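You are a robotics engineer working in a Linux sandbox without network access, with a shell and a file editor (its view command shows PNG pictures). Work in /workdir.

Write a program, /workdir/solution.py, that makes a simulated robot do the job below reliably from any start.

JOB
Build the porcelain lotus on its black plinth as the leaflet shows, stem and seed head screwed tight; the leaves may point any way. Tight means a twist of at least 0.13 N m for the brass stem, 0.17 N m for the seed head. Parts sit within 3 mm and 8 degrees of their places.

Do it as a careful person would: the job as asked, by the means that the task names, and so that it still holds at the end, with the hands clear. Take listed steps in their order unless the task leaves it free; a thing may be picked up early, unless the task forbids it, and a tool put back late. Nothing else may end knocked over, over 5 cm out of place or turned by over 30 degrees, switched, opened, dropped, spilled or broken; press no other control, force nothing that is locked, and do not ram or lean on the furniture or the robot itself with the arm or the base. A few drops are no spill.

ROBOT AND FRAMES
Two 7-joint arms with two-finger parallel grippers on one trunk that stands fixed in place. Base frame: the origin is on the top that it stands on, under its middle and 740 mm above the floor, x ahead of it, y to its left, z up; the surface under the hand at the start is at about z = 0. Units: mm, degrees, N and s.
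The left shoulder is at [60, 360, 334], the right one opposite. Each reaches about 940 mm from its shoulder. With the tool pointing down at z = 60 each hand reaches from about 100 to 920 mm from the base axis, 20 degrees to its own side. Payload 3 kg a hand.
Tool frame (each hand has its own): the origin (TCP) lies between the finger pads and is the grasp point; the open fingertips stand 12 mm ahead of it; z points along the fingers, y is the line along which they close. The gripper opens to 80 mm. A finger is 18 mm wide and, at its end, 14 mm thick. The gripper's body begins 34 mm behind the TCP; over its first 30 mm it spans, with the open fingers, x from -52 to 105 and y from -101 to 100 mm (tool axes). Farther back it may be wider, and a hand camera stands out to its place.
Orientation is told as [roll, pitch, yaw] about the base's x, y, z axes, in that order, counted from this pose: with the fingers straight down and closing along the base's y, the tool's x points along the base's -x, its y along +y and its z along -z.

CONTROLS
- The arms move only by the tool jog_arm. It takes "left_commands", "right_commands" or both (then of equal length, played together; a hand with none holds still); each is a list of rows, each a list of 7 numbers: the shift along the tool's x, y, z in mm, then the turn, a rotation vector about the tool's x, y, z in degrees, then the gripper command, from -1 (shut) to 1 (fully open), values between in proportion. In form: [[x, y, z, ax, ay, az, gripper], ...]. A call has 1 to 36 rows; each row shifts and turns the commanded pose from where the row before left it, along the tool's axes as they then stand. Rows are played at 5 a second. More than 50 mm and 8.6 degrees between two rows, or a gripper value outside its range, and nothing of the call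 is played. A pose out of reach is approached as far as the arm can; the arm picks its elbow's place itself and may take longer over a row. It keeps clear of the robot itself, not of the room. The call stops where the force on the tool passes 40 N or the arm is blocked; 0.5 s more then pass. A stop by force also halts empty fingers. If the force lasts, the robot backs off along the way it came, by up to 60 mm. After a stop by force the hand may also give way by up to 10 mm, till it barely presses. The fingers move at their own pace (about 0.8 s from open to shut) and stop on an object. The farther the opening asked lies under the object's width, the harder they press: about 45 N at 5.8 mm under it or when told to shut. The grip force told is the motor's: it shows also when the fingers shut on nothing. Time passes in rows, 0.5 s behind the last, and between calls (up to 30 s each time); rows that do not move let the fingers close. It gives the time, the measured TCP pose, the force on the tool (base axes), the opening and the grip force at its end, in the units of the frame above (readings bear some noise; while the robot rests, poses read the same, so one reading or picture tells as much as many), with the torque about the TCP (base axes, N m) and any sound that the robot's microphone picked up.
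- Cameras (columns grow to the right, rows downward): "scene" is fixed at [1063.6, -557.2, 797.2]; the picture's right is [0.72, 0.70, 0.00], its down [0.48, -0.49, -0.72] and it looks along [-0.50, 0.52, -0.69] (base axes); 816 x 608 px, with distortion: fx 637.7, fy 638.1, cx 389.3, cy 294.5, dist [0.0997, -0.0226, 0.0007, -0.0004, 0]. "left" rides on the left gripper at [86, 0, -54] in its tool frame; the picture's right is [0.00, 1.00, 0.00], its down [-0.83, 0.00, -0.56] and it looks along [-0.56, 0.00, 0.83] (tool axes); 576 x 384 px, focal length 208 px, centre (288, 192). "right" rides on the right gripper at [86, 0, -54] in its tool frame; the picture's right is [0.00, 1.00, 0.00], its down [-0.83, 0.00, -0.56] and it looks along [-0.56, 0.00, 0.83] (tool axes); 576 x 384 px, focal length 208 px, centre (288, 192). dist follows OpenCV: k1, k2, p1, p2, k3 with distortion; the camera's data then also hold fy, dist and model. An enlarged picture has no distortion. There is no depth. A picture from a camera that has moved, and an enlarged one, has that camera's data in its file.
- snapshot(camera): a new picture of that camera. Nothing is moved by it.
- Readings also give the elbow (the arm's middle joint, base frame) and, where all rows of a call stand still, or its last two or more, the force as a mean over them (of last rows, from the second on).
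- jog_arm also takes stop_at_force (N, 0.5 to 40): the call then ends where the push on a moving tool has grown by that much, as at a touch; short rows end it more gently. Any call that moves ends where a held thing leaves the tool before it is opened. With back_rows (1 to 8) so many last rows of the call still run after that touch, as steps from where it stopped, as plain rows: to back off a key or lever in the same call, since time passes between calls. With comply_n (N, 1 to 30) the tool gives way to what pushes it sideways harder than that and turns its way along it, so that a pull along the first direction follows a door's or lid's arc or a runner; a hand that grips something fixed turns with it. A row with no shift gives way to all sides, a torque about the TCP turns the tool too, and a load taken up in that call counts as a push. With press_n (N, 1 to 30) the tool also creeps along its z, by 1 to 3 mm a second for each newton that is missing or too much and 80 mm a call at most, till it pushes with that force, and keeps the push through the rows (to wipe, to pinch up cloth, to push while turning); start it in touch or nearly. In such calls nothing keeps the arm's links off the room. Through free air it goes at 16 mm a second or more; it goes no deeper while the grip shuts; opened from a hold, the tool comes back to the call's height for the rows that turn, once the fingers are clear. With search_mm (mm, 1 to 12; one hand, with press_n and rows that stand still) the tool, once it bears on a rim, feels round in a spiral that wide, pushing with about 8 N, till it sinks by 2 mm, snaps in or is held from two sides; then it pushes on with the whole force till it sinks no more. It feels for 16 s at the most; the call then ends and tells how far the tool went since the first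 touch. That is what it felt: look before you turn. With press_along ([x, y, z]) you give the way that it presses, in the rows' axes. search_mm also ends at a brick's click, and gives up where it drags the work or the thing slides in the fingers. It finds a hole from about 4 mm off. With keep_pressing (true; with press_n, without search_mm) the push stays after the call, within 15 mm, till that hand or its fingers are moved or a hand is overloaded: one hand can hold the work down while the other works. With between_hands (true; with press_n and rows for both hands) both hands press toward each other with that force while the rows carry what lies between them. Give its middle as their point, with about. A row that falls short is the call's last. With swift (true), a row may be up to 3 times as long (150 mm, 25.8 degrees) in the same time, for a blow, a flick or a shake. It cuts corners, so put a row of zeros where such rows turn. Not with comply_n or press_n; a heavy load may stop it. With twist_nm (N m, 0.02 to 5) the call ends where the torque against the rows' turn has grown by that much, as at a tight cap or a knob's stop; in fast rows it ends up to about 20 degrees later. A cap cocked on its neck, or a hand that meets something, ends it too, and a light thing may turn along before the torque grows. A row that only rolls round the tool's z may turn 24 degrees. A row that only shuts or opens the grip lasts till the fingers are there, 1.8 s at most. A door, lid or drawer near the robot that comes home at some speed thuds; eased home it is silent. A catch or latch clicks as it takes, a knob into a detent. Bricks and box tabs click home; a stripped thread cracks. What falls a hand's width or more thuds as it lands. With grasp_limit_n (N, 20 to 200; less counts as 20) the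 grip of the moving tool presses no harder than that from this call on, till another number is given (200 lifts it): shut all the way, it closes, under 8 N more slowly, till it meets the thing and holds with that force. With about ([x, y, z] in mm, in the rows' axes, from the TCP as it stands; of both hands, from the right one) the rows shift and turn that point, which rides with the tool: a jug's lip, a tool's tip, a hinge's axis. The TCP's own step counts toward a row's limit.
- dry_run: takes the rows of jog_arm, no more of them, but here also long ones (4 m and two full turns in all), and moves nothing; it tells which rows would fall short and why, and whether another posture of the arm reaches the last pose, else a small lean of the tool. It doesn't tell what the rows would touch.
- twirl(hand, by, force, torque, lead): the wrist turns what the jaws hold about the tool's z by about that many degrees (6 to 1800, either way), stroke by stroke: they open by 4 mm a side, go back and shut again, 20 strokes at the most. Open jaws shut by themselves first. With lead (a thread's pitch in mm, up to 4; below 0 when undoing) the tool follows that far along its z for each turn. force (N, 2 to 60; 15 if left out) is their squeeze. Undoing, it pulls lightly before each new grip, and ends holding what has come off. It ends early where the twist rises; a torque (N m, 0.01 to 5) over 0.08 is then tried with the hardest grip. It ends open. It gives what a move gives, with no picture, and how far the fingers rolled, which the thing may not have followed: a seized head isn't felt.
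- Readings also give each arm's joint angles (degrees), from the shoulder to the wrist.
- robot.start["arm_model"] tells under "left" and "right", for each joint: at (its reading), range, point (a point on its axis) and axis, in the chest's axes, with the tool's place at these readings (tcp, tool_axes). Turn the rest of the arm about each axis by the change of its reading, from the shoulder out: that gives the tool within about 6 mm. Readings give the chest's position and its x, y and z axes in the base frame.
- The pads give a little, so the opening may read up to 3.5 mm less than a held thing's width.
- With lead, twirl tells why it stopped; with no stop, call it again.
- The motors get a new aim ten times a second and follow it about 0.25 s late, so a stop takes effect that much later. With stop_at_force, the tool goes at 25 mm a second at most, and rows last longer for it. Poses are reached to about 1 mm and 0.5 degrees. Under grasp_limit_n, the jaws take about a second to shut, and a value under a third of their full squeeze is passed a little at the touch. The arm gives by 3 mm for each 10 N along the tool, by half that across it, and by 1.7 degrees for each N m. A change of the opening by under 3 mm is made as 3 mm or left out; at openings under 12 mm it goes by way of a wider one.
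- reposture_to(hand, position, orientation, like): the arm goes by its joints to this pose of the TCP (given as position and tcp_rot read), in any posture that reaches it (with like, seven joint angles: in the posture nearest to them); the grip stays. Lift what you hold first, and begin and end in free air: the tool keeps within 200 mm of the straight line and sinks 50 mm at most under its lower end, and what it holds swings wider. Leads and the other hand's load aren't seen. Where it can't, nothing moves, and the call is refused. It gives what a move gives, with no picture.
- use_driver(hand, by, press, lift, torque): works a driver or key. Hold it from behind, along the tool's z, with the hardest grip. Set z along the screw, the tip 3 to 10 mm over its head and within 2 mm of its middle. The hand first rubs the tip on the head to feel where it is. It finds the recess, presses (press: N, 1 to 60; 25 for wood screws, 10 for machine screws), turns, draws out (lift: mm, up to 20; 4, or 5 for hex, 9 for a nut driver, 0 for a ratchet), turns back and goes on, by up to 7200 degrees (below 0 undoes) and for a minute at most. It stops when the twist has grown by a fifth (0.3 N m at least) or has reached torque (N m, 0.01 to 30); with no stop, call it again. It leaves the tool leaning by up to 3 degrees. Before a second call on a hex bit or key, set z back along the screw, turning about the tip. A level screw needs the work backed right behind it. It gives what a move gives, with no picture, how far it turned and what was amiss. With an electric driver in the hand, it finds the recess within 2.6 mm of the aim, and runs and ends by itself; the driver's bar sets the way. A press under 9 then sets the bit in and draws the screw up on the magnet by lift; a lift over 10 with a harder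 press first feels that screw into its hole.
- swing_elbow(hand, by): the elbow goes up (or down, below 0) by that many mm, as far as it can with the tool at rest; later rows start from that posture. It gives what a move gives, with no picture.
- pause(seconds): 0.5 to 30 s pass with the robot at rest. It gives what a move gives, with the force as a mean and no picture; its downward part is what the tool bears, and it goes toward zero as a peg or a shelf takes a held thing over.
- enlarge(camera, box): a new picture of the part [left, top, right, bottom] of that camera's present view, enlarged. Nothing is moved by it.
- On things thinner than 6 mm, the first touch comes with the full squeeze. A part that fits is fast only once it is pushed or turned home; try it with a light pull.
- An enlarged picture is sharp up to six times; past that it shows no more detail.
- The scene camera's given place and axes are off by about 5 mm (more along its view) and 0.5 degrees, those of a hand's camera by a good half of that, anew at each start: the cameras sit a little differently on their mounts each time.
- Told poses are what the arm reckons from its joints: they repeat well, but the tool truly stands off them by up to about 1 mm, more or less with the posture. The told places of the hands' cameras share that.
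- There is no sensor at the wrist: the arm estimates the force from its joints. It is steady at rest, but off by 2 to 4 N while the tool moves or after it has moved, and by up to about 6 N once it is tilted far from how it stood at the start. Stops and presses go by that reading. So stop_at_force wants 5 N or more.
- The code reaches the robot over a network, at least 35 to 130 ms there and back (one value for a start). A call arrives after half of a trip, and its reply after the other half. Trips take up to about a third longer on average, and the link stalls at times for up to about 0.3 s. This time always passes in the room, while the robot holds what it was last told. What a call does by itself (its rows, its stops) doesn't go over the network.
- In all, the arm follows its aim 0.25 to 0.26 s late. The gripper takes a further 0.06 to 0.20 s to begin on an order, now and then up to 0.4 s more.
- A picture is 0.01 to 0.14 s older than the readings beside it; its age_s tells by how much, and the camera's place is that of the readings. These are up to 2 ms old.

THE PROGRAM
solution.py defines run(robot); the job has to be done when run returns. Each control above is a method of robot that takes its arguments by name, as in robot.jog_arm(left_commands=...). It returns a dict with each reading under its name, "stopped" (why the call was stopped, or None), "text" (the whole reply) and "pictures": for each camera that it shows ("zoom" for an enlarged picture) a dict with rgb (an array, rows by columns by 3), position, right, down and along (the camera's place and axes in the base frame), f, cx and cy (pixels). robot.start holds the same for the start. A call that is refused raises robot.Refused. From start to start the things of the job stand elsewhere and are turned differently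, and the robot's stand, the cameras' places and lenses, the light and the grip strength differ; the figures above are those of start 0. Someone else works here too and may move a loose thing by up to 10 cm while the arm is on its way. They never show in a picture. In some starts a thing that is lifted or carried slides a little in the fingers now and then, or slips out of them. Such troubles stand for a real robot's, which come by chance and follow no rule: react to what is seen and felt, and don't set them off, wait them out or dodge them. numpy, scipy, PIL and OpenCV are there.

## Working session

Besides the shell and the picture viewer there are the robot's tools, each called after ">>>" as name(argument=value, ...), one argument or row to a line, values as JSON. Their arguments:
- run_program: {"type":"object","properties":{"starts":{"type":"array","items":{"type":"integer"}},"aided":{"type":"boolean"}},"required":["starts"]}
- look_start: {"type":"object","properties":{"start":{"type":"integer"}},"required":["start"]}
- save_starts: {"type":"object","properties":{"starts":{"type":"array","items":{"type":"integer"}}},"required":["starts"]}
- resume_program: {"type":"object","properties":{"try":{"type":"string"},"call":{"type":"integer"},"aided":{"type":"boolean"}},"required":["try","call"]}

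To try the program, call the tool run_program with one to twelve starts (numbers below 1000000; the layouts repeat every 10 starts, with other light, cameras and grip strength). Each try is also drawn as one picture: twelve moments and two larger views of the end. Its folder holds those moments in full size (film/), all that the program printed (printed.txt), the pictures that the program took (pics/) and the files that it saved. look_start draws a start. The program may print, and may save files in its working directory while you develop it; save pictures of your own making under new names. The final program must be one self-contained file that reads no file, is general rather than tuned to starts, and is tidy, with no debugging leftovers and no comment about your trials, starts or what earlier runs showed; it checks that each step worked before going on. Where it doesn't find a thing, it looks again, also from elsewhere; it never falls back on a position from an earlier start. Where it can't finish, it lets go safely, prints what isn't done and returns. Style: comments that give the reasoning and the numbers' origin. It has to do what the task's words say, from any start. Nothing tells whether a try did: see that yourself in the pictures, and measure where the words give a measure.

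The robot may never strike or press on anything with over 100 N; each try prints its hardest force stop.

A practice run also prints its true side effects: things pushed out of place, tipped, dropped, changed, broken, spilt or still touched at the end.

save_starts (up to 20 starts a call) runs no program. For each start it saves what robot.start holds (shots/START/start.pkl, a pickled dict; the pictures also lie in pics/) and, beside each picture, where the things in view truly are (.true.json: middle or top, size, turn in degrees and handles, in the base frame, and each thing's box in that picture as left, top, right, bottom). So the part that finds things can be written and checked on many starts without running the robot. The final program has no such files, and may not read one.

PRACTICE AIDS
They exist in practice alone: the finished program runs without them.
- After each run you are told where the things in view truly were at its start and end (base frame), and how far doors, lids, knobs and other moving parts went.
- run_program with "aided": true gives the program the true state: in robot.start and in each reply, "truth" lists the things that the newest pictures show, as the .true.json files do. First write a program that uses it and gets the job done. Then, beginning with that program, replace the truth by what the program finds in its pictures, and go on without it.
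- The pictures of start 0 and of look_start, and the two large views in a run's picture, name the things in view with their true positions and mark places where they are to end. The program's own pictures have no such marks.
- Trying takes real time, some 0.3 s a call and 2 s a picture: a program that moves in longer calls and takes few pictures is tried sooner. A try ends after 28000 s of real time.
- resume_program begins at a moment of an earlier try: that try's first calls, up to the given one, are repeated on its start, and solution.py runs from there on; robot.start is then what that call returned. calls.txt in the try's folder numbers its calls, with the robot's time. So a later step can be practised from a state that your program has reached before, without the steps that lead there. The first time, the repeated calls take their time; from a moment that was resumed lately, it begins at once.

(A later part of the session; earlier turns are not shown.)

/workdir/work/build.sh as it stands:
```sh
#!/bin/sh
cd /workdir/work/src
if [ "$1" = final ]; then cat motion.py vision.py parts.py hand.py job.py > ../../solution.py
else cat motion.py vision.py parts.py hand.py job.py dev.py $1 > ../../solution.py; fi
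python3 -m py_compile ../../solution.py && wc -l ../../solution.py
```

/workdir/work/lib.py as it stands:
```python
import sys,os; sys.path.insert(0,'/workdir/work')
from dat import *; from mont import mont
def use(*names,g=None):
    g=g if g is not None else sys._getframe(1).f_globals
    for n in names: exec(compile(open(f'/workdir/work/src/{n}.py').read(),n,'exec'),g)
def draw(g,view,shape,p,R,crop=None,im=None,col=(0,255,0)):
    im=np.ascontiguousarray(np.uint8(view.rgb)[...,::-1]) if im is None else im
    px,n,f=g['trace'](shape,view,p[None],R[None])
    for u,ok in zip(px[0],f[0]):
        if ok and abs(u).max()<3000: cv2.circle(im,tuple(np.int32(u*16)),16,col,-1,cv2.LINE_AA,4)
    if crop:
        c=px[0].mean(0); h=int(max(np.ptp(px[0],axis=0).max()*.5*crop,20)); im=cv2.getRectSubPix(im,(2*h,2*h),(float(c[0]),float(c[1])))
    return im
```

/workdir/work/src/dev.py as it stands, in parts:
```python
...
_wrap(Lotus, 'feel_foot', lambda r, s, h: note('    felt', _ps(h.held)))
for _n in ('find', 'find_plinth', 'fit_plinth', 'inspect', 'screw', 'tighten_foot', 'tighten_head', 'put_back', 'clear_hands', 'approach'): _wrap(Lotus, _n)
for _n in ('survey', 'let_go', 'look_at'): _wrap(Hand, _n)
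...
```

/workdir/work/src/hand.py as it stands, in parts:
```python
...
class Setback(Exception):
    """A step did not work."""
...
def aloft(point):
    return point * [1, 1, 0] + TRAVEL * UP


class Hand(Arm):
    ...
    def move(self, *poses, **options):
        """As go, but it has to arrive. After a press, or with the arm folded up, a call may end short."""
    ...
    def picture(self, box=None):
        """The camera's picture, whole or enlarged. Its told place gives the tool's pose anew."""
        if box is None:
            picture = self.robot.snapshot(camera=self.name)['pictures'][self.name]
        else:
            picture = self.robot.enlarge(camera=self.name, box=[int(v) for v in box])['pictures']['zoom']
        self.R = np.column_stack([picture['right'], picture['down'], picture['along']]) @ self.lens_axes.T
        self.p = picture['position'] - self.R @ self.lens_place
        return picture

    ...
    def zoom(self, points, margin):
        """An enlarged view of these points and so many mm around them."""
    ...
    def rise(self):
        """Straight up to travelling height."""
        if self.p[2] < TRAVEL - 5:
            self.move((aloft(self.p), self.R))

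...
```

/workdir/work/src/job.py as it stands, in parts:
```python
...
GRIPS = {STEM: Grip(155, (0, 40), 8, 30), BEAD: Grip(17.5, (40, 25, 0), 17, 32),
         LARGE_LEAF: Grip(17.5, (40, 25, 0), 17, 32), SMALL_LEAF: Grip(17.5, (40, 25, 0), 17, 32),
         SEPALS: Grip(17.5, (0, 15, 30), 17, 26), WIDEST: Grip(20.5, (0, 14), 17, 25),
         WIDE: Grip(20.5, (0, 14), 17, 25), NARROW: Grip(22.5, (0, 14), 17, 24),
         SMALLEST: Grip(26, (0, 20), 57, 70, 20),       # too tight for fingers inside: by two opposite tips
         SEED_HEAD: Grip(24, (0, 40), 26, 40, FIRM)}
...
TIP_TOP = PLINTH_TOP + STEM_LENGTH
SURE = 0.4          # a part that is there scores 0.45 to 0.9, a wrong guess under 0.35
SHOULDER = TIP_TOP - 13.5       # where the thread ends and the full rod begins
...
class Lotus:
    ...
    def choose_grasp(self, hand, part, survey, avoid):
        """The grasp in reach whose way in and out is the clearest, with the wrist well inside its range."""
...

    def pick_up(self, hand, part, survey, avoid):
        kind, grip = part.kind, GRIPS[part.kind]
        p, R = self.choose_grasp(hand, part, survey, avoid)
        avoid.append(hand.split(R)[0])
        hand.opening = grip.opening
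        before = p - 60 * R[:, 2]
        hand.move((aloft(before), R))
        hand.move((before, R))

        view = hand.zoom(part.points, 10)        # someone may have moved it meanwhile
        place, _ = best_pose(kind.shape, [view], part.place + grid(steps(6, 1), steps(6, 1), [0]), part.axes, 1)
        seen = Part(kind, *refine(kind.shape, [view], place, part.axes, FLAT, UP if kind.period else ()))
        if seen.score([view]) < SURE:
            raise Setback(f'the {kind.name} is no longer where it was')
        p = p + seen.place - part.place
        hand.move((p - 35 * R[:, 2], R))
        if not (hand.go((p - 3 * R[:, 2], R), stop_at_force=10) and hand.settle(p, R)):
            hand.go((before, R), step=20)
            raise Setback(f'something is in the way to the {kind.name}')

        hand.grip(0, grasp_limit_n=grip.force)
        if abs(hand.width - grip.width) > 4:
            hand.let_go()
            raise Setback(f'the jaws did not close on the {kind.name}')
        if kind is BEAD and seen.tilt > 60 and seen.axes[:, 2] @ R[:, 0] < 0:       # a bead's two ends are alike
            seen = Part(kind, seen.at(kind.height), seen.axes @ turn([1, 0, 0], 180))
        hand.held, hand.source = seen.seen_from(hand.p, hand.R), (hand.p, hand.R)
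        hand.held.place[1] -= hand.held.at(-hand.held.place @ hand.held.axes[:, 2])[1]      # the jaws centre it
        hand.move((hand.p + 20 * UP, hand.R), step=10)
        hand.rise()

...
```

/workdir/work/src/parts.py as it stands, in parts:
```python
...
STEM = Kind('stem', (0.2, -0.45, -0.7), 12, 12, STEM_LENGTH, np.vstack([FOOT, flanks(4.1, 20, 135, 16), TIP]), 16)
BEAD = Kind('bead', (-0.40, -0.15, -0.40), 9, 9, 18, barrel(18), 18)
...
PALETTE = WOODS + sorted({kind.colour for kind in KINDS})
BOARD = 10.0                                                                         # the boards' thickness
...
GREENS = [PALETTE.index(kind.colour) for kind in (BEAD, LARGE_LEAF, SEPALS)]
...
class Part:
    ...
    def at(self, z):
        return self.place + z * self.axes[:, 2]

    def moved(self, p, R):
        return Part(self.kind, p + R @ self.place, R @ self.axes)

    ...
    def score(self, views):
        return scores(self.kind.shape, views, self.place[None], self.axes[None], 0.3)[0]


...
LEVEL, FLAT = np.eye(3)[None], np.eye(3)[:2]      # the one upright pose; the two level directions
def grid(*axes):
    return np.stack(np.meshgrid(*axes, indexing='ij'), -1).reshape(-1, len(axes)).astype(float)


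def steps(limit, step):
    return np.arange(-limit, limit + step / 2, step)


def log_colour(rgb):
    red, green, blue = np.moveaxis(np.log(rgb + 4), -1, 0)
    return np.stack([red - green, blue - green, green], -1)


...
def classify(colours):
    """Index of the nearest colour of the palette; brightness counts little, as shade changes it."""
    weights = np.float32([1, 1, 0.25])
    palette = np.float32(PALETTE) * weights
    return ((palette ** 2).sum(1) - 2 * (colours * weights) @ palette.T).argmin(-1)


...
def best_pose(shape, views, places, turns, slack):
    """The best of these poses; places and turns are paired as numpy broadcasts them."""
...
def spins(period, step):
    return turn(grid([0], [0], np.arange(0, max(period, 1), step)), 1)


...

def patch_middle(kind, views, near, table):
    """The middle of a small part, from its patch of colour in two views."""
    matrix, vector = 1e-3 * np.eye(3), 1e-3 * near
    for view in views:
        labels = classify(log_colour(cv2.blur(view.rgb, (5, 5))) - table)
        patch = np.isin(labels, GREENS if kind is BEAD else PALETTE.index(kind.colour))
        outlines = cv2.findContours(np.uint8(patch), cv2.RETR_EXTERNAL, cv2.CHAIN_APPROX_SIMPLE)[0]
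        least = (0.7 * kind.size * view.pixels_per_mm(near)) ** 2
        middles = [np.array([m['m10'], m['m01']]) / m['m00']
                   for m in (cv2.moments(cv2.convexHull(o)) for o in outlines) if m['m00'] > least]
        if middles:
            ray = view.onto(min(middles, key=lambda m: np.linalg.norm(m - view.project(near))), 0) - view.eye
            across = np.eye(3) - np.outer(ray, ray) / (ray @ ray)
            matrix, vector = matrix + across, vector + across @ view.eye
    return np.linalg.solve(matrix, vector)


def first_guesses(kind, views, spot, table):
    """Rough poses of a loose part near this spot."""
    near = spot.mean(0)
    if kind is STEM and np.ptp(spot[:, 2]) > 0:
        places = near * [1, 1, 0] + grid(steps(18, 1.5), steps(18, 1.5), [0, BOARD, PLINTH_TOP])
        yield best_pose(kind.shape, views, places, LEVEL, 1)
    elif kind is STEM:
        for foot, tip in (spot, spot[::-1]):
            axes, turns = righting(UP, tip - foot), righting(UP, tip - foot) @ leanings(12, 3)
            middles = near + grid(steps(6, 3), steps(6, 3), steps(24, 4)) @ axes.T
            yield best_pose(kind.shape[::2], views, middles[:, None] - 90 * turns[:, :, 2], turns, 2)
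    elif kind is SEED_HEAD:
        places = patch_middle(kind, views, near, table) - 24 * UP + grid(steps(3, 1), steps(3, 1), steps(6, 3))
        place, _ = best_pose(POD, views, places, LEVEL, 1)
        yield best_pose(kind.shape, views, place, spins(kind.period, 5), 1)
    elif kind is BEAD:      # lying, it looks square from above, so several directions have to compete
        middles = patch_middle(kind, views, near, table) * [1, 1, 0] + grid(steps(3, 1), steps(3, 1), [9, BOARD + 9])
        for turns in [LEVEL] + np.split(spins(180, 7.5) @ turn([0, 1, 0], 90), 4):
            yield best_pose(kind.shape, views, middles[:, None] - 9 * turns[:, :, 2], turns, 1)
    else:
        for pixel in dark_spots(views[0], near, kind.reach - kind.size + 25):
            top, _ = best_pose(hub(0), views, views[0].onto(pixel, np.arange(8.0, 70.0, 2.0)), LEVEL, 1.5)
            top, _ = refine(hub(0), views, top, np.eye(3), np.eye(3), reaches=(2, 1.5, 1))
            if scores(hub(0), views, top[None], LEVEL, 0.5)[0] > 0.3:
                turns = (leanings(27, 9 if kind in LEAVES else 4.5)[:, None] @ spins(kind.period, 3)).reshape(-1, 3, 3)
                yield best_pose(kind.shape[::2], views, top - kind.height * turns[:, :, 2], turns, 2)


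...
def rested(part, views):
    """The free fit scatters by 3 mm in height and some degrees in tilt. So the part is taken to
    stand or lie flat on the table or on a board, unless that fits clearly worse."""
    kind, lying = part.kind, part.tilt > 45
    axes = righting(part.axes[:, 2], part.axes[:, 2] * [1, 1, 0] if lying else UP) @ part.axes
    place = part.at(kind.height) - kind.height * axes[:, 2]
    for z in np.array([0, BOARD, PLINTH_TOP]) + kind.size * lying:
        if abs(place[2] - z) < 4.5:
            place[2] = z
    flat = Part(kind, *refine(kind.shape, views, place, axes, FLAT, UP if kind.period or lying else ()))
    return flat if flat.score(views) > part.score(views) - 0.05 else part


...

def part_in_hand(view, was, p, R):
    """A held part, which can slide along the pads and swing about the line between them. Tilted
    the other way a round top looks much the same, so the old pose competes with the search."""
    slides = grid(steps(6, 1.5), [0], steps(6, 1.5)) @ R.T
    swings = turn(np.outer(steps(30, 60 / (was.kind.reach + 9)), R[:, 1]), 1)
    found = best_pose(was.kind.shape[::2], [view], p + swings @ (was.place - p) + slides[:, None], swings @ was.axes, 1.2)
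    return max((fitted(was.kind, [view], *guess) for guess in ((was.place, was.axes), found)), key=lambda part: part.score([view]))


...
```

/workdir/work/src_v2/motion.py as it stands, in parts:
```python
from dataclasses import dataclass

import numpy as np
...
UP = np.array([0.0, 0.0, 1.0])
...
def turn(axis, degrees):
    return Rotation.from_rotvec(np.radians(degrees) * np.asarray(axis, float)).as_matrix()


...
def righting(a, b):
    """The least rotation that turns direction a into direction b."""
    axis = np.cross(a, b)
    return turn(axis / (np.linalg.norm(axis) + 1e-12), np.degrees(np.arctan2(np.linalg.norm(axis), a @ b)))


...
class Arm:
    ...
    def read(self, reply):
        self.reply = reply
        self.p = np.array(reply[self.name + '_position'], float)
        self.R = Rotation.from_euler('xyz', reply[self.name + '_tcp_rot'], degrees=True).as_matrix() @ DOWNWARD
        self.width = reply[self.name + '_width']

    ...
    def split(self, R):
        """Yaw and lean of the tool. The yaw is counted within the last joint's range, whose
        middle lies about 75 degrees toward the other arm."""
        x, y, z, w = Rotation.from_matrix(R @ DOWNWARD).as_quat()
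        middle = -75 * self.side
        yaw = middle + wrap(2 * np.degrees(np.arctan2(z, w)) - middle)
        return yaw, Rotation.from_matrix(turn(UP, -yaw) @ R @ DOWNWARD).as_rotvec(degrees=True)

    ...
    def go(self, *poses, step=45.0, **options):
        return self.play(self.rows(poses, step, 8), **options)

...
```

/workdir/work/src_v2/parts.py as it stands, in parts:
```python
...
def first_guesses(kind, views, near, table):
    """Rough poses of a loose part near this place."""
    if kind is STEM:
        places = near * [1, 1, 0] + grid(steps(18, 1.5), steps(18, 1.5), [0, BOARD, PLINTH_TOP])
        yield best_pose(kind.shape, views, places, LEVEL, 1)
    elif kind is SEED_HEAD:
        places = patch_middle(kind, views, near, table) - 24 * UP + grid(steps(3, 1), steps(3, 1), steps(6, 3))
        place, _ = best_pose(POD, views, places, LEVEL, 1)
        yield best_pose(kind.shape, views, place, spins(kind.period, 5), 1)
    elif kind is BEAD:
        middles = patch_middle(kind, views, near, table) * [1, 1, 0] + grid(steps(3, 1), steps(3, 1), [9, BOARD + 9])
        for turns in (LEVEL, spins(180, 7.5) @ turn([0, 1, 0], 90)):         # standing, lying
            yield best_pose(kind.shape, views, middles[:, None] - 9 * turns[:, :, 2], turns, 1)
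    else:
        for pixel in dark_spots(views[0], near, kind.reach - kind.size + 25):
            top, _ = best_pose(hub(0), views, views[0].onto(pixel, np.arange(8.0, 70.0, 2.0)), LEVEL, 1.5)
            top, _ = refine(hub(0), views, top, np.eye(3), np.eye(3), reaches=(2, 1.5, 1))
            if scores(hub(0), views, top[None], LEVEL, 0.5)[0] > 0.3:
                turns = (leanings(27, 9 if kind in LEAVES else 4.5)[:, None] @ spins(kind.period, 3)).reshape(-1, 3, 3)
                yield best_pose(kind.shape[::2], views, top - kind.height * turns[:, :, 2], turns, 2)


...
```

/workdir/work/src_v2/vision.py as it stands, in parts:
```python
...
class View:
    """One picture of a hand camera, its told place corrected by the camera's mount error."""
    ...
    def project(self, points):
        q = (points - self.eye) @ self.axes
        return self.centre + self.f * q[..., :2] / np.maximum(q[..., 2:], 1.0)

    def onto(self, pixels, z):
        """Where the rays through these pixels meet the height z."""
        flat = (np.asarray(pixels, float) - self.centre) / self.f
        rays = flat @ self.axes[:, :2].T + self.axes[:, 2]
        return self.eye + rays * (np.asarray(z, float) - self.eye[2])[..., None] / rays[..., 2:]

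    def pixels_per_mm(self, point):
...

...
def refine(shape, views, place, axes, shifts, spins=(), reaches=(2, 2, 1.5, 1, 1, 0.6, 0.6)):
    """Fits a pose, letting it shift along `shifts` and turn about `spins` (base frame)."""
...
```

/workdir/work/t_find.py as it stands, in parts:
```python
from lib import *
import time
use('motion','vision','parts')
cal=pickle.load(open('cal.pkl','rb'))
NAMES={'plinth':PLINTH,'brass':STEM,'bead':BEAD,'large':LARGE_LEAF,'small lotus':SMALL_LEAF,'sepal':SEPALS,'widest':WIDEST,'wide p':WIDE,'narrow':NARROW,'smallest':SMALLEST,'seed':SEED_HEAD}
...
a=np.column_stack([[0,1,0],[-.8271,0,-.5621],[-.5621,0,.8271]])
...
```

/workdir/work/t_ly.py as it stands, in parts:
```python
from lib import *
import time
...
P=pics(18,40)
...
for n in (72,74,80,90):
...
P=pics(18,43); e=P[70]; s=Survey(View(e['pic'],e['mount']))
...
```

```bash
cd /workdir/work; cat > ed.py <<'E'
def sub(path, a, b, n=1):
    path='/workdir/work/src/'+path+'.py' if '.' not in path else path
    s=open(path).read()
    assert s.count(a)>=1, (path, a[:60])
    assert n==0 or s.count(a)==1, ('ambiguous', path, a[:60])
    open(path,'w').write(s.replace(a,b))
def cut(path, start, end, new):
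    path='/workdir/work/src/'+path+'.py'
    s=open(path).read(); a=s.index(start); b=s.index(end,a) if end else len(s)
    open(path,'w').write(s[:a]+new+s[b:])
E
python3 - <<'E'
from ed import *
cut('parts','def patch_middle(','def first_guesses(','''def patch_middle(kind, views, near, table):
    """The middle of a small part, from its patch of colour in two views. Their told places
    disagree by a millimetre or two, too much for so small a thing, so they are moved to agree."""
    rays = {}
    for view in views:
        labels = classify(log_colour(cv2.blur(view.rgb, (5, 5))) - table)
        patch = np.isin(labels, GREENS if kind is BEAD else PALETTE.index(kind.colour))
        outlines = cv2.findContours(np.uint8(patch), cv2.RETR_EXTERNAL, cv2.CHAIN_APPROX_SIMPLE)[0]
        least = (0.7 * kind.size * view.pixels_per_mm(near)) ** 2
        middles = [np.array([m['m10'], m['m01']]) / m['m00']
                   for m in (cv2.moments(cv2.convexHull(o)) for o in outlines) if m['m00'] > least]
        if middles:
            ray = view.onto(min(middles, key=lambda m: np.linalg.norm(m - view.project(near))), 0) - view.eye
            rays[view] = np.eye(3) - np.outer(ray, ray) / (ray @ ray)       # takes out what runs along the ray
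    middle = np.linalg.solve(sum(rays.values(), 1e-3 * np.eye(3)),
                             sum((across @ view.eye for view, across in rays.items()), 1e-3 * near))
    for view, across in rays.items():
        view.eye[0] += np.clip(across @ (middle - view.eye), -1.5, 1.5)[0] * (kind is BEAD)
    return middle


''')
sub('parts','''    axes = righting(part.axes[:, 2], part.axes[:, 2] * [1, 1, 0] if lying else UP) @ part.axes
''','''    slope = -0.046 * (kind is STEM)         # from its foot down to its tip
    axes = righting(part.axes[:, 2], part.axes[:, 2] * [1, 1, 0] + slope * UP if lying else UP) @ part.axes
''')
sub('hand','''        if box is None:
''','''        time.sleep(0.4)         # the arm still creeps when a move returns
        if box is None:
''')
sub('motion','from dataclasses import dataclass\n','import time\nfrom dataclasses import dataclass\n')
E
./build.sh; python3 t_find.py | grep -v ^spots | head -12; python3 t_ly.py | tail -8
```

```text
1314 ../../solution.py
23 bead 90 [-0.97 -3.11  2.81  0.    6.86  0.52]
26 bead 0 [-1.45 -1.02  3.29  0.    0.34  0.77]
27 bead 90 [-0.98 -0.53  0.96  0.    5.66  0.51]
28 bead 90 [-0.58  0.55  4.3   0.    5.14  0.54]
cal [ 0.06 -0.06  0.03 -0.04 -0.02  0.01  0.9 ] [0.3  0.16 0.07 0.1  0.13 0.07 0.01] 0.8819894692290217
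extra plinth 1; extra widest ring 2; extra wide ring 0; extra narrow ring 1; extra smallest ring 0; extra seed head 0; extra stem 4; extra bead 2; extra large leaf 2; extra small leaf 4; extra sepal ring 0; 
stem           10 mean [ 0.03 -0.38 -0.19  0.    0.03  0.66] max [1.2 1.8 1.1 0.  0.3] min sc 0.6 wrong [(0.25, 'widest ring')]
bead           30 mean [ 0.12 -0.22  0.38  0.    0.6   0.73] max [1.5 3.1 4.3 0.  6.9] min sc 0.51 wrong [(0.79, 'stem')]
large leaf     10 mean [ 0.12 -0.01 -0.   -0.4   0.    0.77] max [1.6 1.1 0.  0.6 0. ] min sc 0.75 wrong [(0.0, 'widest ring')]
small leaf     10 mean [ 0.16 -0.13 -0.   -0.44  0.    0.76] max [1.8 1.3 0.  0.6 0. ] min sc 0.75 wrong [(0.53, 'large leaf')]
sepal ring     10 mean [-0.15 -0.53 -0.    0.01  0.    0.78] max [1.8 1.7 0.  0.5 0. ] min sc 0.75 wrong [(0.0, 'widest ring')]
widest ring    10 mean [ 0.45 -0.08 -0.26 -0.27 -0.1   0.85] max [1.2 1.1 0.7 1.4 1.1] min sc 0.81 wrong [(0.0, 'wide ring')]
72 0.4531026617791175 [ 503.3 -113.8    5.7] 99.74454900630802 -25.517714197191154 1.2065606117248535
74 0.5434796284556617 [ 507.1 -113.9    7.9] 92.63386078312821 -23.739629824822945 1.1603355407714844
80 0.3528835476501049 [ 507.5 -113.3    7.9] 92.63852009766362 -21.95093488437435 1.1233479976654053
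90 0.3262769830306237 [ 509.  -115.1    7.9] 92.64050523316143 -23.082781164516337 1.1529810428619385
73 0.6098391659960035 [ 595.3 -437.5   17.3] [-56.9  -0.4  -6.8]
81 0.536187653043687 [ 578.2 -438.7   10.5] [56.8  1.3  7.1]
55 0.6792057023145801 [ 510.3 -283.8   10. ] [-0.  -0.  57.3]
63 0.7689324248388334 [ 511.2 -283.6   10. ] [-0.  -0.  57.3]
```

```bash
cd /workdir/work; python3 - <<'E'
from ed import *
sub('parts','''    return flat if flat.score(views) > part.score(views) - 0.05 else part
''','''    slight = np.linalg.norm(axes[:, 2] - part.axes[:, 2]) * max(kind.reach, kind.top) < 3.5
    return flat if slight or flat.score(views) > part.score(views) - 0.05 else part
''')
sub('parts','''def part_in_hand(''','''def from_near_by(view, part):
    """The part in a close, slanting view. Only this tells for sure which way a small one lies."""
    kind, lying = part.kind, part.tilt > 60
    open_to_doubt = lying and kind is not STEM
    turns = spins(360 * open_to_doubt, 7.5) @ part.axes
    middles = part.at(kind.top / 2) + grid(steps(4, 1), steps(4, 1), steps(BOARD * open_to_doubt, BOARD))
    guess = best_pose(kind.shape, [view], middles[:, None] - kind.top / 2 * turns[:, :, 2], turns, 1)
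    return Part(kind, *refine(kind.shape, [view], *guess, FLAT, UP if kind.period or lying else ()))


def part_in_hand(''')
sub('parts','''    elif kind is BEAD:      # lying, it looks square from above, so several directions have to compete
''','''    elif kind is BEAD:
''')
sub('parts','''[LEVEL] + np.split(spins(180, 7.5) @ turn([0, 1, 0], 90), 4):''','''(LEVEL, spins(180, 7.5) @ turn([0, 1, 0], 90)):         # standing, lying''')
cut('job','    def pick_up(','        hand.move((p - 35 * R[:, 2], R))','''    def line_up(self, hand, part, survey, avoid):
        """Brings the open hand before the part and looks again: someone may have moved it meanwhile."""
        hand.opening = GRIPS[part.kind].opening
        for _ in range(3):
            p, R = self.choose_grasp(hand, part, survey, avoid)
            hand.rise()
            hand.move((aloft(p - 60 * R[:, 2]), R))
            hand.move((p - 60 * R[:, 2], R))
            view = hand.zoom(part.points, 10)
            seen = from_near_by(view, part)
            if seen.score([view]) < SURE:
                break
            if seen.axes[:, 2] @ part.axes[:, 2] < 0 and part.kind is BEAD:
                seen = seen.reversed()
            if seen.axes[:, 2] @ part.axes[:, 2] > np.cos(np.radians(6)):
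                avoid.append(hand.split(R)[0])
                turned = righting(part.axes[:, 2], seen.axes[:, 2])
                return seen, seen.place + turned @ (p - part.place), turned @ R
            part = seen
        raise Setback(f'the {part.kind.name} is no longer where it was')

    def pick_up(self, hand, part, survey, avoid):
        kind, grip = part.kind, GRIPS[part.kind]
        seen, p, R = self.line_up(hand, part, survey, avoid)
''')
sub('job','''            hand.go((before, R), step=20)''','''            hand.go((p - 60 * R[:, 2], R), step=20)''')
sub('job','''        if kind is BEAD and seen.tilt > 60 and seen.axes[:, 2] @ R[:, 0] < 0:       # a bead's two ends are alike
            seen = Part(kind, seen.at(kind.height), seen.axes @ turn([1, 0, 0], 180))
''','''        if kind is BEAD and seen.axes[:, 2] @ R[:, 0] < -0.9:
            seen = seen.reversed()
''')
sub('parts','''    def moved(self, p, R):''','''    def reversed(self):
        """End for end, which to a bead is all the same."""
        return Part(self.kind, self.at(self.kind.top), self.axes @ turn([1, 0, 0], 180))

    def moved(self, p, R):''')
sub('dev',"'clear_hands', 'approach')","'clear_hands', 'approach', 'line_up')")
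E
./build.sh; python3 t_find.py | grep -v ^spots | head -9; cat >> t_ly.py <<'E'
for n in (75,83,91):
    e=P[n]; v=View(e['pic'],e['mount']); t=time.time(); q=from_near_by(v,Part(BEAD,np.array([578.,-438,19]),turn([0,1,0],90))); print(n,q.score([v]),q.at(9),np.degrees(q.axes[:,2]),time.time()-t)
E
python3 t_ly.py | tail -7
```

```text
1338 ../../solution.py
23 bead 90 [ 0.08 -2.97 -0.    0.    0.    0.49]
27 bead 90 [-0.57 -0.16 -0.    0.    0.    0.48]
28 bead 90 [ 0.56  0.13 -0.    0.    0.    0.47]
cal [ 0.06 -0.06  0.03 -0.04 -0.02  0.01  0.9 ] [0.3  0.16 0.07 0.1  0.13 0.07 0.01] 0.8819894692290217
extra plinth 1; extra widest ring 2; extra wide ring 0; extra narrow ring 1; extra smallest ring 0; extra seed head 0; extra stem 4; extra bead 2; extra large leaf 2; extra small leaf 4; extra sepal ring 0; 
stem           10 mean [ 0.03 -0.4  -0.5   0.    0.    0.64] max [1.3 1.8 0.5 0.  0. ] min sc 0.6 wrong [(0.25, 'widest ring')]
bead           30 mean [ 0.22 -0.2  -0.    0.    0.    0.72] max [1.3 3.  0.  0.  0. ] min sc 0.47 wrong [(0.79, 'stem')]
large leaf     10 mean [ 0.12 -0.01 -0.   -0.4   0.    0.77] max [1.6 1.1 0.  0.6 0. ] min sc 0.75 wrong [(0.0, 'widest ring')]
small leaf     10 mean [ 0.16 -0.13 -0.   -0.44  0.    0.76] max [1.8 1.3 0.  0.6 0. ] min sc 0.75 wrong [(0.53, 'large leaf')]
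73 0.44982891297100186 [ 578.1 -438.7    9. ] [57.3  1.   0. ]
81 0.4405807521516558 [ 578.3 -438.8    9. ] [57.3  1.5  0. ]
55 0.6792057023145801 [ 510.3 -283.8   10. ] [-0.  -0.  57.3]
63 0.7689324248388334 [ 511.2 -283.6   10. ] [-0.  -0.  57.3]
75 0.46441302986089433 [ 585.2 -437.8    9. ] [  1.5 -57.3   0. ] 0.2694838047027588
83 0.465157028289088 [ 585.3 -439.3    9. ] [ -0.2 -57.3   0. ] 0.2824873924255371
91 0.6553759183898571 [ 586.8 -438.5    9. ] [-0.7 57.3  0. ] 0.2689492702484131
```

```bash
cd /workdir/work; python3 - <<'E'
from ed import *
sub('job',"SURE = 0.4          # a part that is there scores 0.45 to 0.9, a wrong guess under 0.35","SURE = 0.36         # a part that is there scores 0.45 to 0.9, a wrong guess about 0.25")
E
./build.sh
```

```text
1338 ../../solution.py
```

>>> run_program(
  starts=[40,41,42,43,44,46,47,48],
  aided=true,
)

```text
start 40: the program ran to its end; ended at 3279 s after 3694 calls; force stops 0; side effects: lo ring3 is still touched; picture: runs/019_start40/film.png
truly, at the start (base frame, mm): lotus plinth middle [470.0, -10.0, 21.0], turned 90.0 degrees; stem bead middle [699.0, -288.0, 9.0], turned -77.0 degrees; large lotus leaf middle [611.0, -337.0, 17.0], turned -93.0 degrees; stem bead middle [488.0, -414.0, 19.0], turned -119.0 degrees; small lotus leaf middle [516.0, -329.0, 17.0], turned -87.0 degrees; stem bead middle [495.0, -228.0, 19.0], turned 89.0 degrees; sepal ring middle [395.0, -415.0, 16.0], turned -170.0 degrees; widest petal ring middle [371.0, 353.0, 32.0], turned -42.0 degrees; wide petal ring middle [620.0, 231.0, 30.0], turned 99.0 degrees; narrow petal ring middle [590.0, 387.0, 26.0], turned 85.0 degrees; smallest petal ring middle [500.0, 213.0, 22.0], turned 89.0 degrees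; seed head middle [405.0, 214.0, 23.0], turned 179.0 degrees; stem board middle [498.0, -308.0, 10.0], turned 89.0 degrees; petal board middle [521.0, 288.0, 5.0], turned 89.0 degrees
truly, at the end (base frame, mm): lotus plinth middle [457.0, -28.0, 21.0], turned 78.0 degrees; large lotus leaf middle [491.0, 4.0, 68.0], turned 43.0 degrees; stem bead middle [457.0, -28.0, 87.0], turned -76.0 degrees; small lotus leaf middle [486.0, -8.0, 101.0], turned 34.0 degrees; stem bead middle [456.0, -28.0, 55.0], turned 90.0 degrees; widest petal ring middle [457.0, -27.0, 162.0], turned 44.0 degrees; wide petal ring middle [457.0, -28.0, 175.0], turned 109.0 degrees; narrow petal ring middle [457.0, -26.0, 186.0], turned 96.0 degrees; smallest petal ring middle [456.0, -28.0, 205.0], turned 136.0 degrees; brass stem middle [457.0, -28.0, 121.0], turned -169.0 degrees; seed head middle [405.0, 214.0, 23.0], turned 179.0 degrees; lotus leaflet middle [179.0, 12.0, 133.0], turned 88.0 degrees; stem board middle [498.0, -308.0, 10.0], turned 89.0 degrees; petal board middle [521.0, 288.0, 5.0], turned 89.0 degrees
the right hand did not get through: stopped in row 2 (right hand): the force on the tool changed by as much as was asked; the commanded pose now lies on the row's line, as far along as the tool got
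the widest ring slipped out
the widest ring cannot be made out in the hand
 409, in _iterencode_dict
    yield from chunks
    yield from chunks
    yield from chunks
    yield buf + _floatstr(value)
                ~~~~~~~~~^^^^^^^
RecursionError: maximum recursion depth exceeded

start 41: the program ran to its end; ended at 579 s after 356 calls; force stops 2, the hardest at 57 N; side effects: none; picture: runs/019_start41/film.png
truly, at the start (base frame, mm): lotus plinth middle [470.0, -10.0, 21.0], turned 90.0 degrees; stem bead middle [620.0, -220.0, 19.0], turned 90.0 degrees; large lotus leaf middle [608.0, -327.0, 17.0], turned -92.0 degrees; stem bead middle [432.0, -355.0, 19.0], turned 125.0 degrees; small lotus leaf middle [512.0, -321.0, 17.0], turned -86.0 degrees; stem bead middle [490.0, -220.0, 19.0], turned 90.0 degrees; sepal ring middle [382.0, -416.0, 16.0], turned 93.0 degrees; widest petal ring middle [397.0, 389.0, 32.0], turned 162.0 degrees; wide petal ring middle [611.0, 231.0, 30.0], turned 96.0 degrees; narrow petal ring middle [593.0, 393.0, 26.0], turned -163.0 degrees; smallest petal ring middle [490.0, 219.0, 22.0], turned 86.0 degrees; brass stem middle [395.0, -230.0, 101.0], turned 180.0 degrees; seed head middle [395.0, 226.0, 23.0], turned 176.0 degrees; petal board middle [515.0, 293.0, 5.0], turned 86.0 degrees; stem board middle [495.0, -300.0, 10.0], turned 90.0 degrees
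truly, at the end (base frame, mm): lotus plinth middle [400.0, -24.0, 21.0], turned 24.0 degrees; stem bead middle [620.0, -220.0, 19.0], turned 90.0 degrees; large lotus leaf middle [608.0, -327.0, 17.0], turned -92.0 degrees; stem bead middle [432.0, -355.0, 19.0], turned 125.0 degrees; small lotus leaf middle [512.0, -321.0, 17.0], turned -86.0 degrees; stem bead middle [490.0, -220.0, 19.0], turned 90.0 degrees; sepal ring middle [382.0, -416.0, 16.0], turned 93.0 degrees; widest petal ring middle [397.0, 389.0, 32.0], turned 162.0 degrees; wide petal ring middle [611.0, 231.0, 30.0], turned 96.0 degrees; narrow petal ring middle [593.0, 393.0, 26.0], turned -163.0 degrees; smallest petal ring middle [490.0, 219.0, 22.0], turned 86.0 degrees; brass stem middle [400.0, -24.0, 121.0], turned 137.0 degrees; seed head middle [395.0, 226.0, 23.0], turned 176.0 degrees; stem board middle [495.0, -300.0, 10.0], turned 90.0 degrees; petal board middle [515.0, 293.0, 5.0], turned 86.0 degrees; lotus leaflet middle [169.0, 1.0, 133.0], turned 93.0 degrees
the jaws did not close on the stem's foot
the jaws did not close on the stem's foot
the jaws did not close on the stem's foot
the jaws did not close on the stem's foot
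the jaws did not close on the stem's foot
the jaws did not close on the stem's foot
Stopped: the stem could not be brought to its place
Not done: stem, bead, large leaf, bead, small leaf, bead, sepal ring, widest ring, wide ring, narrow ring, smallest ring, seed head

start 42: the program ran to its end; ended at 3350 s after 3544 calls; force stops 0; side effects: lo ring3 is still touched; picture: runs/019_start42/film.png
truly, at the start (base frame, mm): lotus plinth middle [470.0, 40.0, 21.0], turned 90.0 degrees; stem bead middle [620.0, -170.0, 19.0], turned 90.0 degrees; large lotus leaf middle [608.0, -277.0, 17.0], turned -92.0 degrees; stem bead middle [555.0, -170.0, 19.0], turned 90.0 degrees; small lotus leaf middle [512.0, -271.0, 17.0], turned -86.0 degrees; stem bead middle [490.0, -170.0, 19.0], turned 90.0 degrees; sepal ring middle [412.0, -348.0, 16.0], turned -122.0 degrees; widest petal ring middle [400.0, 386.0, 32.0], turned 79.0 degrees; wide petal ring middle [601.0, 289.0, 30.0], turned 99.0 degrees; narrow petal ring middle [631.0, 412.0, 26.0], turned -168.0 degrees; smallest petal ring middle [481.0, 271.0, 22.0], turned 89.0 degrees; brass stem middle [395.0, -180.0, 101.0], turned 180.0 degrees; seed head middle [386.0, 273.0, 23.0], turned 179.0 degrees; petal board middle [502.0, 346.0, 5.0], turned 89.0 degrees; stem board middle [495.0, -250.0, 10.0], turned 90.0 degrees; lotus leaflet middle [190.0, 40.0, 133.0], turned 90.0 degrees
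truly, at the end (base frame, mm): lotus plinth middle [469.0, 40.0, 21.0], turned 89.0 degrees; stem bead middle [469.0, 40.0, 119.0], turned 86.0 degrees; large lotus leaf middle [515.0, 37.0, 68.0], turned -5.0 degrees; stem bead middle [469.0, 41.0, 55.0], turned 89.0 degrees; small lotus leaf middle [504.0, 38.0, 101.0], turned -3.0 degrees; stem bead middle [469.0, 40.0, 87.0], turned 90.0 degrees; sepal ring middle [467.0, 38.0, 134.0], turned -130.0 degrees; widest petal ring middle [470.0, 40.0, 162.0], turned 84.0 degrees; wide petal ring middle [470.0, 40.0, 175.0], turned 103.0 degrees; narrow petal ring middle [467.0, 40.0, 186.0], turned -179.0 degrees; smallest petal ring middle [468.0, 40.0, 204.0], turned 145.0 degrees; brass stem middle [469.0, 40.0, 121.0], turned -157.0 degrees; seed head middle [386.0, 273.0, 23.0], turned 179.0 degrees; lotus leaflet middle [190.0, 40.0, 133.0], turned 90.0 degrees; stem board middle [495.0, -250.0, 10.0], turned 90.0 degrees; petal board middle [502.0, 346.0, 5.0], turned 89.0 degrees
 409, in _iterencode_dict
    yield from chunks
    yield from chunks
    yield from chunks
    yield buf + _floatstr(value)
                ~~~~~~~~~^^^^^^^
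RecursionError: maximum recursion depth exceeded

start 43: the program ran to its end; ended at 2812 s after 3072 calls; force stops 0; side effects: none; picture: runs/019_start43/film.png
truly, at the start (base frame, mm): lotus plinth middle [470.0, -10.0, 21.0], turned 90.0 degrees; stem bead middle [620.0, -220.0, 19.0], turned 90.0 degrees; large lotus leaf middle [609.0, -326.0, 17.0], turned -92.0 degrees; stem bead middle [587.0, -439.0, 9.0], turned 1.0 degrees; small lotus leaf middle [513.0, -320.0, 17.0], turned -86.0 degrees; stem bead middle [490.0, -220.0, 19.0], turned 90.0 degrees; sepal ring middle [408.0, -397.0, 16.0], turned -92.0 degrees; widest petal ring middle [380.0, 388.0, 32.0], turned -177.0 degrees; wide petal ring middle [595.0, 225.0, 30.0], turned 100.0 degrees; narrow petal ring middle [568.0, 432.0, 17.0], turned 72.0 degrees; smallest petal ring middle [475.0, 205.0, 22.0], turned 90.0 degrees; brass stem middle [395.0, -230.0, 101.0], turned 180.0 degrees; seed head middle [544.0, 342.0, 23.0], turned 116.0 degrees; petal board middle [495.0, 280.0, 5.0], turned 90.0 degrees; stem board middle [495.0, -300.0, 10.0], turned 90.0 degrees
truly, at the end (base frame, mm): lotus plinth middle [465.0, -17.0, 21.0], turned 86.0 degrees; stem bead middle [464.0, -17.0, 119.0], turned 87.0 degrees; large lotus leaf middle [512.0, -20.0, 71.0], turned -3.0 degrees; stem bead middle [465.0, -17.0, 87.0], turned 62.0 degrees; small lotus leaf middle [500.0, -19.0, 103.0], turned -3.0 degrees; stem bead middle [465.0, -17.0, 55.0], turned 88.0 degrees; sepal ring middle [462.0, -19.0, 134.0], turned -132.0 degrees; widest petal ring middle [465.0, -17.0, 162.0], turned 170.0 degrees; wide petal ring middle [465.0, -17.0, 175.0], turned 98.0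 degrees; narrow petal ring middle [465.0, -15.0, 186.0], turned 70.0 degrees; smallest petal ring middle [465.0, -17.0, 197.0], turned 110.0 degrees; brass stem middle [465.0, -17.0, 121.0], turned -162.0 degrees; seed head middle [465.0, -17.0, 213.0], turned 140.0 degrees; stem board middle [495.0, -300.0, 10.0], turned 90.0 degrees; petal board middle [495.0, 280.0, 5.0], turned 90.0 degrees

start 44: the program ran to its end; ended at 3604 s after 3871 calls; force stops 0; side effects: lo ring3 is still touched; picture: runs/019_start44/film.png
truly, at the start (base frame, mm): lotus plinth middle [470.0, -10.0, 21.0], turned 90.0 degrees; stem bead middle [620.0, -220.0, 19.0], turned 90.0 degrees; large lotus leaf middle [608.0, -327.0, 17.0], turned -92.0 degrees; stem bead middle [555.0, -220.0, 19.0], turned 90.0 degrees; small lotus leaf middle [512.0, -321.0, 17.0], turned -86.0 degrees; stem bead middle [490.0, -220.0, 19.0], turned 90.0 degrees; sepal ring middle [425.0, -383.0, 16.0], turned -69.0 degrees; widest petal ring middle [400.0, 373.0, 32.0], turned -63.0 degrees; wide petal ring middle [615.0, 249.0, 30.0], turned 103.0 degrees; narrow petal ring middle [544.0, 456.0, 16.0], turned 98.0 degrees; smallest petal ring middle [497.0, 223.0, 22.0], turned 93.0 degrees; brass stem middle [395.0, -230.0, 101.0], turned 180.0 degrees; seed head middle [402.0, 219.0, 23.0], turned -177.0 degrees; petal board middle [513.0, 299.0, 5.0], turned 93.0 degrees; stem board middle [495.0, -300.0, 10.0], turned 90.0 degrees; lotus leaflet middle [174.0, 17.0, 133.0], turned 90.0 degrees
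truly, at the end (base frame, mm): lotus plinth middle [470.0, -12.0, 21.0], turned 90.0 degrees; stem bead middle [470.0, -11.0, 119.0], turned 87.0 degrees; large lotus leaf middle [516.0, -14.0, 68.0], turned -4.0 degrees; stem bead middle [470.0, -11.0, 87.0], turned 107.0 degrees; small lotus leaf middle [505.0, -13.0, 101.0], turned -2.0 degrees; stem bead middle [470.0, -11.0, 55.0], turned 88.0 degrees; sepal ring middle [472.0, -13.0, 134.0], turned -58.0 degrees; widest petal ring middle [471.0, -11.0, 162.0], turned -48.0 degrees; wide petal ring middle [471.0, -11.0, 175.0], turned 109.0 degrees; narrow petal ring middle [471.0, -10.0, 186.0], turned 78.0 degrees; smallest petal ring middle [470.0, -11.0, 204.0], turned 121.0 degrees; brass stem middle [470.0, -11.0, 121.0], turned -156.0 degrees; seed head middle [402.0, 219.0, 23.0], turned -177.0 degrees; lotus leaflet middle [174.0, 17.0, 133.0], turned 90.0 degrees; stem board middle [495.0, -300.0, 10.0], turned 90.0 degrees; petal board middle [513.0, 299.0, 5.0], turned 93.0 degrees
 409, in _iterencode_dict
    yield from chunks
    yield from chunks
    yield from chunks
    yield buf + _floatstr(value)
                ~~~~~~~~~^^^^^^^
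RecursionError: maximum recursion depth exceeded

start 46: the program ran to its end; ended at 333 s after 204 calls; force stops 2, the hardest at 48 N; side effects: none; picture: runs/019_start46/film.png
truly, at the start (base frame, mm): lotus plinth middle [470.0, 40.0, 21.0], turned 90.0 degrees; stem bead middle [620.0, -170.0, 19.0], turned 90.0 degrees; large lotus leaf middle [609.0, -276.0, 17.0], turned -92.0 degrees; stem bead middle [555.0, -170.0, 19.0], turned 90.0 degrees; small lotus leaf middle [513.0, -270.0, 17.0], turned -86.0 degrees; stem bead middle [490.0, -170.0, 19.0], turned 90.0 degrees; sepal ring middle [401.0, -350.0, 16.0], turned -57.0 degrees; widest petal ring middle [351.0, 420.0, 29.0], turned -151.0 degrees; wide petal ring middle [624.0, 299.0, 30.0], turned 101.0 degrees; narrow petal ring middle [617.0, 430.0, 26.0], turned 79.0 degrees; smallest petal ring middle [504.0, 277.0, 22.0], turned 91.0 degrees; brass stem middle [395.0, -180.0, 101.0], turned 180.0 degrees; seed head middle [409.0, 276.0, 23.0], turned -179.0 degrees; stem board middle [495.0, -250.0, 10.0], turned 90.0 degrees; petal board middle [523.0, 353.0, 5.0], turned 91.0 degrees
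truly, at the end (base frame, mm): lotus plinth middle [416.0, 47.0, 21.0], turned 20.0 degrees; stem bead middle [620.0, -170.0, 19.0], turned 90.0 degrees; large lotus leaf middle [609.0, -276.0, 17.0], turned -92.0 degrees; stem bead middle [555.0, -170.0, 19.0], turned 90.0 degrees; small lotus leaf middle [513.0, -270.0, 17.0], turned -86.0 degrees; stem bead middle [490.0, -170.0, 19.0], turned 90.0 degrees; sepal ring middle [401.0, -350.0, 16.0], turned -57.0 degrees; widest petal ring middle [351.0, 420.0, 29.0], turned -151.0 degrees; wide petal ring middle [624.0, 299.0, 30.0], turned 101.0 degrees; narrow petal ring middle [617.0, 430.0, 26.0], turned 79.0 degrees; smallest petal ring middle [504.0, 277.0, 22.0], turned 91.0 degrees; brass stem middle [416.0, 47.0, 121.0], turned 141.0 degrees; seed head middle [409.0, 276.0, 23.0], turned -179.0 degrees; lotus leaflet middle [172.0, 56.0, 133.0], turned 89.0 degrees; petal board middle [523.0, 353.0, 5.0], turned 91.0 degrees; stem board middle [495.0, -250.0, 10.0], turned 90.0 degrees
the jaws did not close on the stem's foot
the jaws did not close on the stem's foot
the jaws did not close on the stem's foot
the right hand did not get through: None
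Stopped: the left hand did not get through: stopped in row 5 (left hand): the force on the tool passed its limit at 48 N (the readings are from after the stop) (hand on the other arm); the commanded pose is now the measured one
Not done: stem, bead, large leaf, bead, small leaf, bead, sepal ring, widest ring, wide ring, narrow ring, smallest ring, seed head

start 47: the program ran to its end; ended at 446 s after 288 calls; force stops 2, the hardest at 50 N; side effects: none; picture: runs/019_start47/film.png
truly, at the start (base frame, mm): lotus plinth middle [470.0, -10.0, 21.0], turned 90.0 degrees; stem bead middle [403.0, -445.0, 9.0], turned -5.0 degrees; large lotus leaf middle [609.0, -326.0, 17.0], turned -92.0 degrees; stem bead middle [471.0, -406.0, 19.0], turned -91.0 degrees; small lotus leaf middle [513.0, -320.0, 17.0], turned -86.0 degrees; stem bead middle [490.0, -220.0, 19.0], turned 90.0 degrees; sepal ring middle [405.0, -342.0, 16.0], turned 90.0 degrees; widest petal ring middle [417.0, 433.0, 24.0], turned 164.0 degrees; wide petal ring middle [595.0, 225.0, 30.0], turned 100.0 degrees; narrow petal ring middle [595.0, 366.0, 26.0], turned -59.0 degrees; smallest petal ring middle [419.0, 299.0, 22.0], turned 99.0 degrees; brass stem middle [395.0, -230.0, 101.0], turned 180.0 degrees; seed head middle [346.0, 299.0, 23.0], turned 57.0 degrees; stem board middle [495.0, -300.0, 10.0], turned 90.0 degrees; petal board middle [495.0, 280.0, 5.0], turned 90.0 degrees; lotus leaflet middle [190.0, -10.0, 133.0], turned 90.0 degrees
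truly, at the end (base frame, mm): lotus plinth middle [406.0, -3.0, 21.0], turned 26.0 degrees; stem bead middle [403.0, -445.0, 9.0], turned -5.0 degrees; large lotus leaf middle [609.0, -326.0, 17.0], turned -92.0 degrees; stem bead middle [471.0, -406.0, 19.0], turned -91.0 degrees; small lotus leaf middle [513.0, -320.0, 17.0], turned -86.0 degrees; stem bead middle [490.0, -220.0, 19.0], turned 90.0 degrees; sepal ring middle [405.0, -342.0, 16.0], turned 90.0 degrees; widest petal ring middle [417.0, 433.0, 24.0], turned 164.0 degrees; wide petal ring middle [595.0, 225.0, 30.0], turned 100.0 degrees; narrow petal ring middle [595.0, 366.0, 26.0], turned -59.0 degrees; smallest petal ring middle [419.0, 299.0, 22.0], turned 99.0 degrees; brass stem middle [406.0, -3.0, 121.0], turned 139.0 degrees; seed head middle [346.0, 299.0, 23.0], turned 57.0 degrees; lotus leaflet middle [190.0, -10.0, 133.0], turned 90.0 degrees; petal board middle [495.0, 280.0, 5.0], turned 90.0 degrees; stem board middle [495.0, -300.0, 10.0], turned 90.0 degrees
the jaws did not close on the stem's foot
the jaws did not close on the stem's foot
the jaws did not close on the stem's foot
the jaws did not close on the stem's foot
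the stem is no longer where it was
Stopped: the left hand did not get through: stopped in row 5 (left hand): the force on the tool passed its limit at 50 N (the readings are from after the stop) (hand on the other arm); the commanded pose is now the measured one
Not done: stem, bead, large leaf, bead, small leaf, bead, sepal ring, widest ring, wide ring, narrow ring, smallest ring, seed head

start 48: the program ran to its end; ended at 858 s after 658 calls; force stops 1, the hardest at 43 N; side effects: none; picture: runs/019_start48/film.png
truly, at the start (base frame, mm): lotus plinth middle [470.0, -10.0, 21.0], turned 90.0 degrees; stem bead middle [672.0, -370.0, 9.0], turned -10.0 degrees; large lotus leaf middle [608.0, -327.0, 17.0], turned -92.0 degrees; stem bead middle [555.0, -220.0, 19.0], turned 90.0 degrees; small lotus leaf middle [512.0, -321.0, 17.0], turned -86.0 degrees; stem bead middle [423.0, -434.0, 9.0], turned 176.0 degrees; sepal ring middle [405.0, -342.0, 16.0], turned 90.0 degrees; widest petal ring middle [424.0, 381.0, 32.0], turned 98.0 degrees; wide petal ring middle [610.0, 236.0, 30.0], turned 102.0 degrees; narrow petal ring middle [659.0, 382.0, 26.0], turned -119.0 degrees; smallest petal ring middle [560.0, 367.0, 22.0], turned -171.0 degrees; brass stem middle [395.0, -230.0, 101.0], turned 180.0 degrees; seed head middle [215.0, 303.0, 13.0], turned -70.0 degrees; petal board middle [509.0, 288.0, 5.0], turned 92.0 degrees; stem board middle [495.0, -300.0, 10.0], turned 90.0 degrees; lotus leaflet middle [190.0, -10.0, 133.0], turned 90.0 degrees
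truly, at the end (base frame, mm): lotus plinth middle [437.0, 5.0, 21.0], turned 79.0 degrees; stem bead middle [437.0, 5.0, 120.0], turned 166.0 degrees; large lotus leaf middle [484.0, 8.0, 68.0], turned 4.0 degrees; stem bead middle [437.0, 5.0, 88.0], turned 94.0 degrees; small lotus leaf middle [473.0, 8.0, 101.0], turned 4.0 degrees; stem bead middle [437.0, 5.0, 55.0], turned 97.0 degrees; sepal ring middle [438.0, 8.0, 134.0], turned 74.0 degrees; widest petal ring middle [439.0, 5.0, 162.0], turned 66.0 degrees; wide petal ring middle [610.0, 236.0, 30.0], turned 102.0 degrees; narrow petal ring middle [659.0, 382.0, 26.0], turned -119.0 degrees; smallest petal ring middle [560.0, 367.0, 22.0], turned -171.0 degrees; brass stem middle [438.0, 5.0, 121.0], turned -168.0 degrees; lotus leaflet middle [190.0, -10.0, 133.0], turned 90.0 degrees; petal board middle [509.0, 288.0, 5.0], turned 92.0 degrees; stem board middle [496.0, -301.0, 10.0], turned 90.0 degrees
the jaws did not close on the stem's foot
the jaws did not close on the stem's foot
the jaws did not close on the stem's foot
something is in the way to the bead
something is in the way to the bead
the widest ring cannot be made out in the hand
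Stopped: the left hand did not get through: stopped in row 1 (left hand): the held thing left the tool; the commanded pose is now the measured one
Not done: widest ring, wide ring, narrow ring, smallest ring, seed head
```

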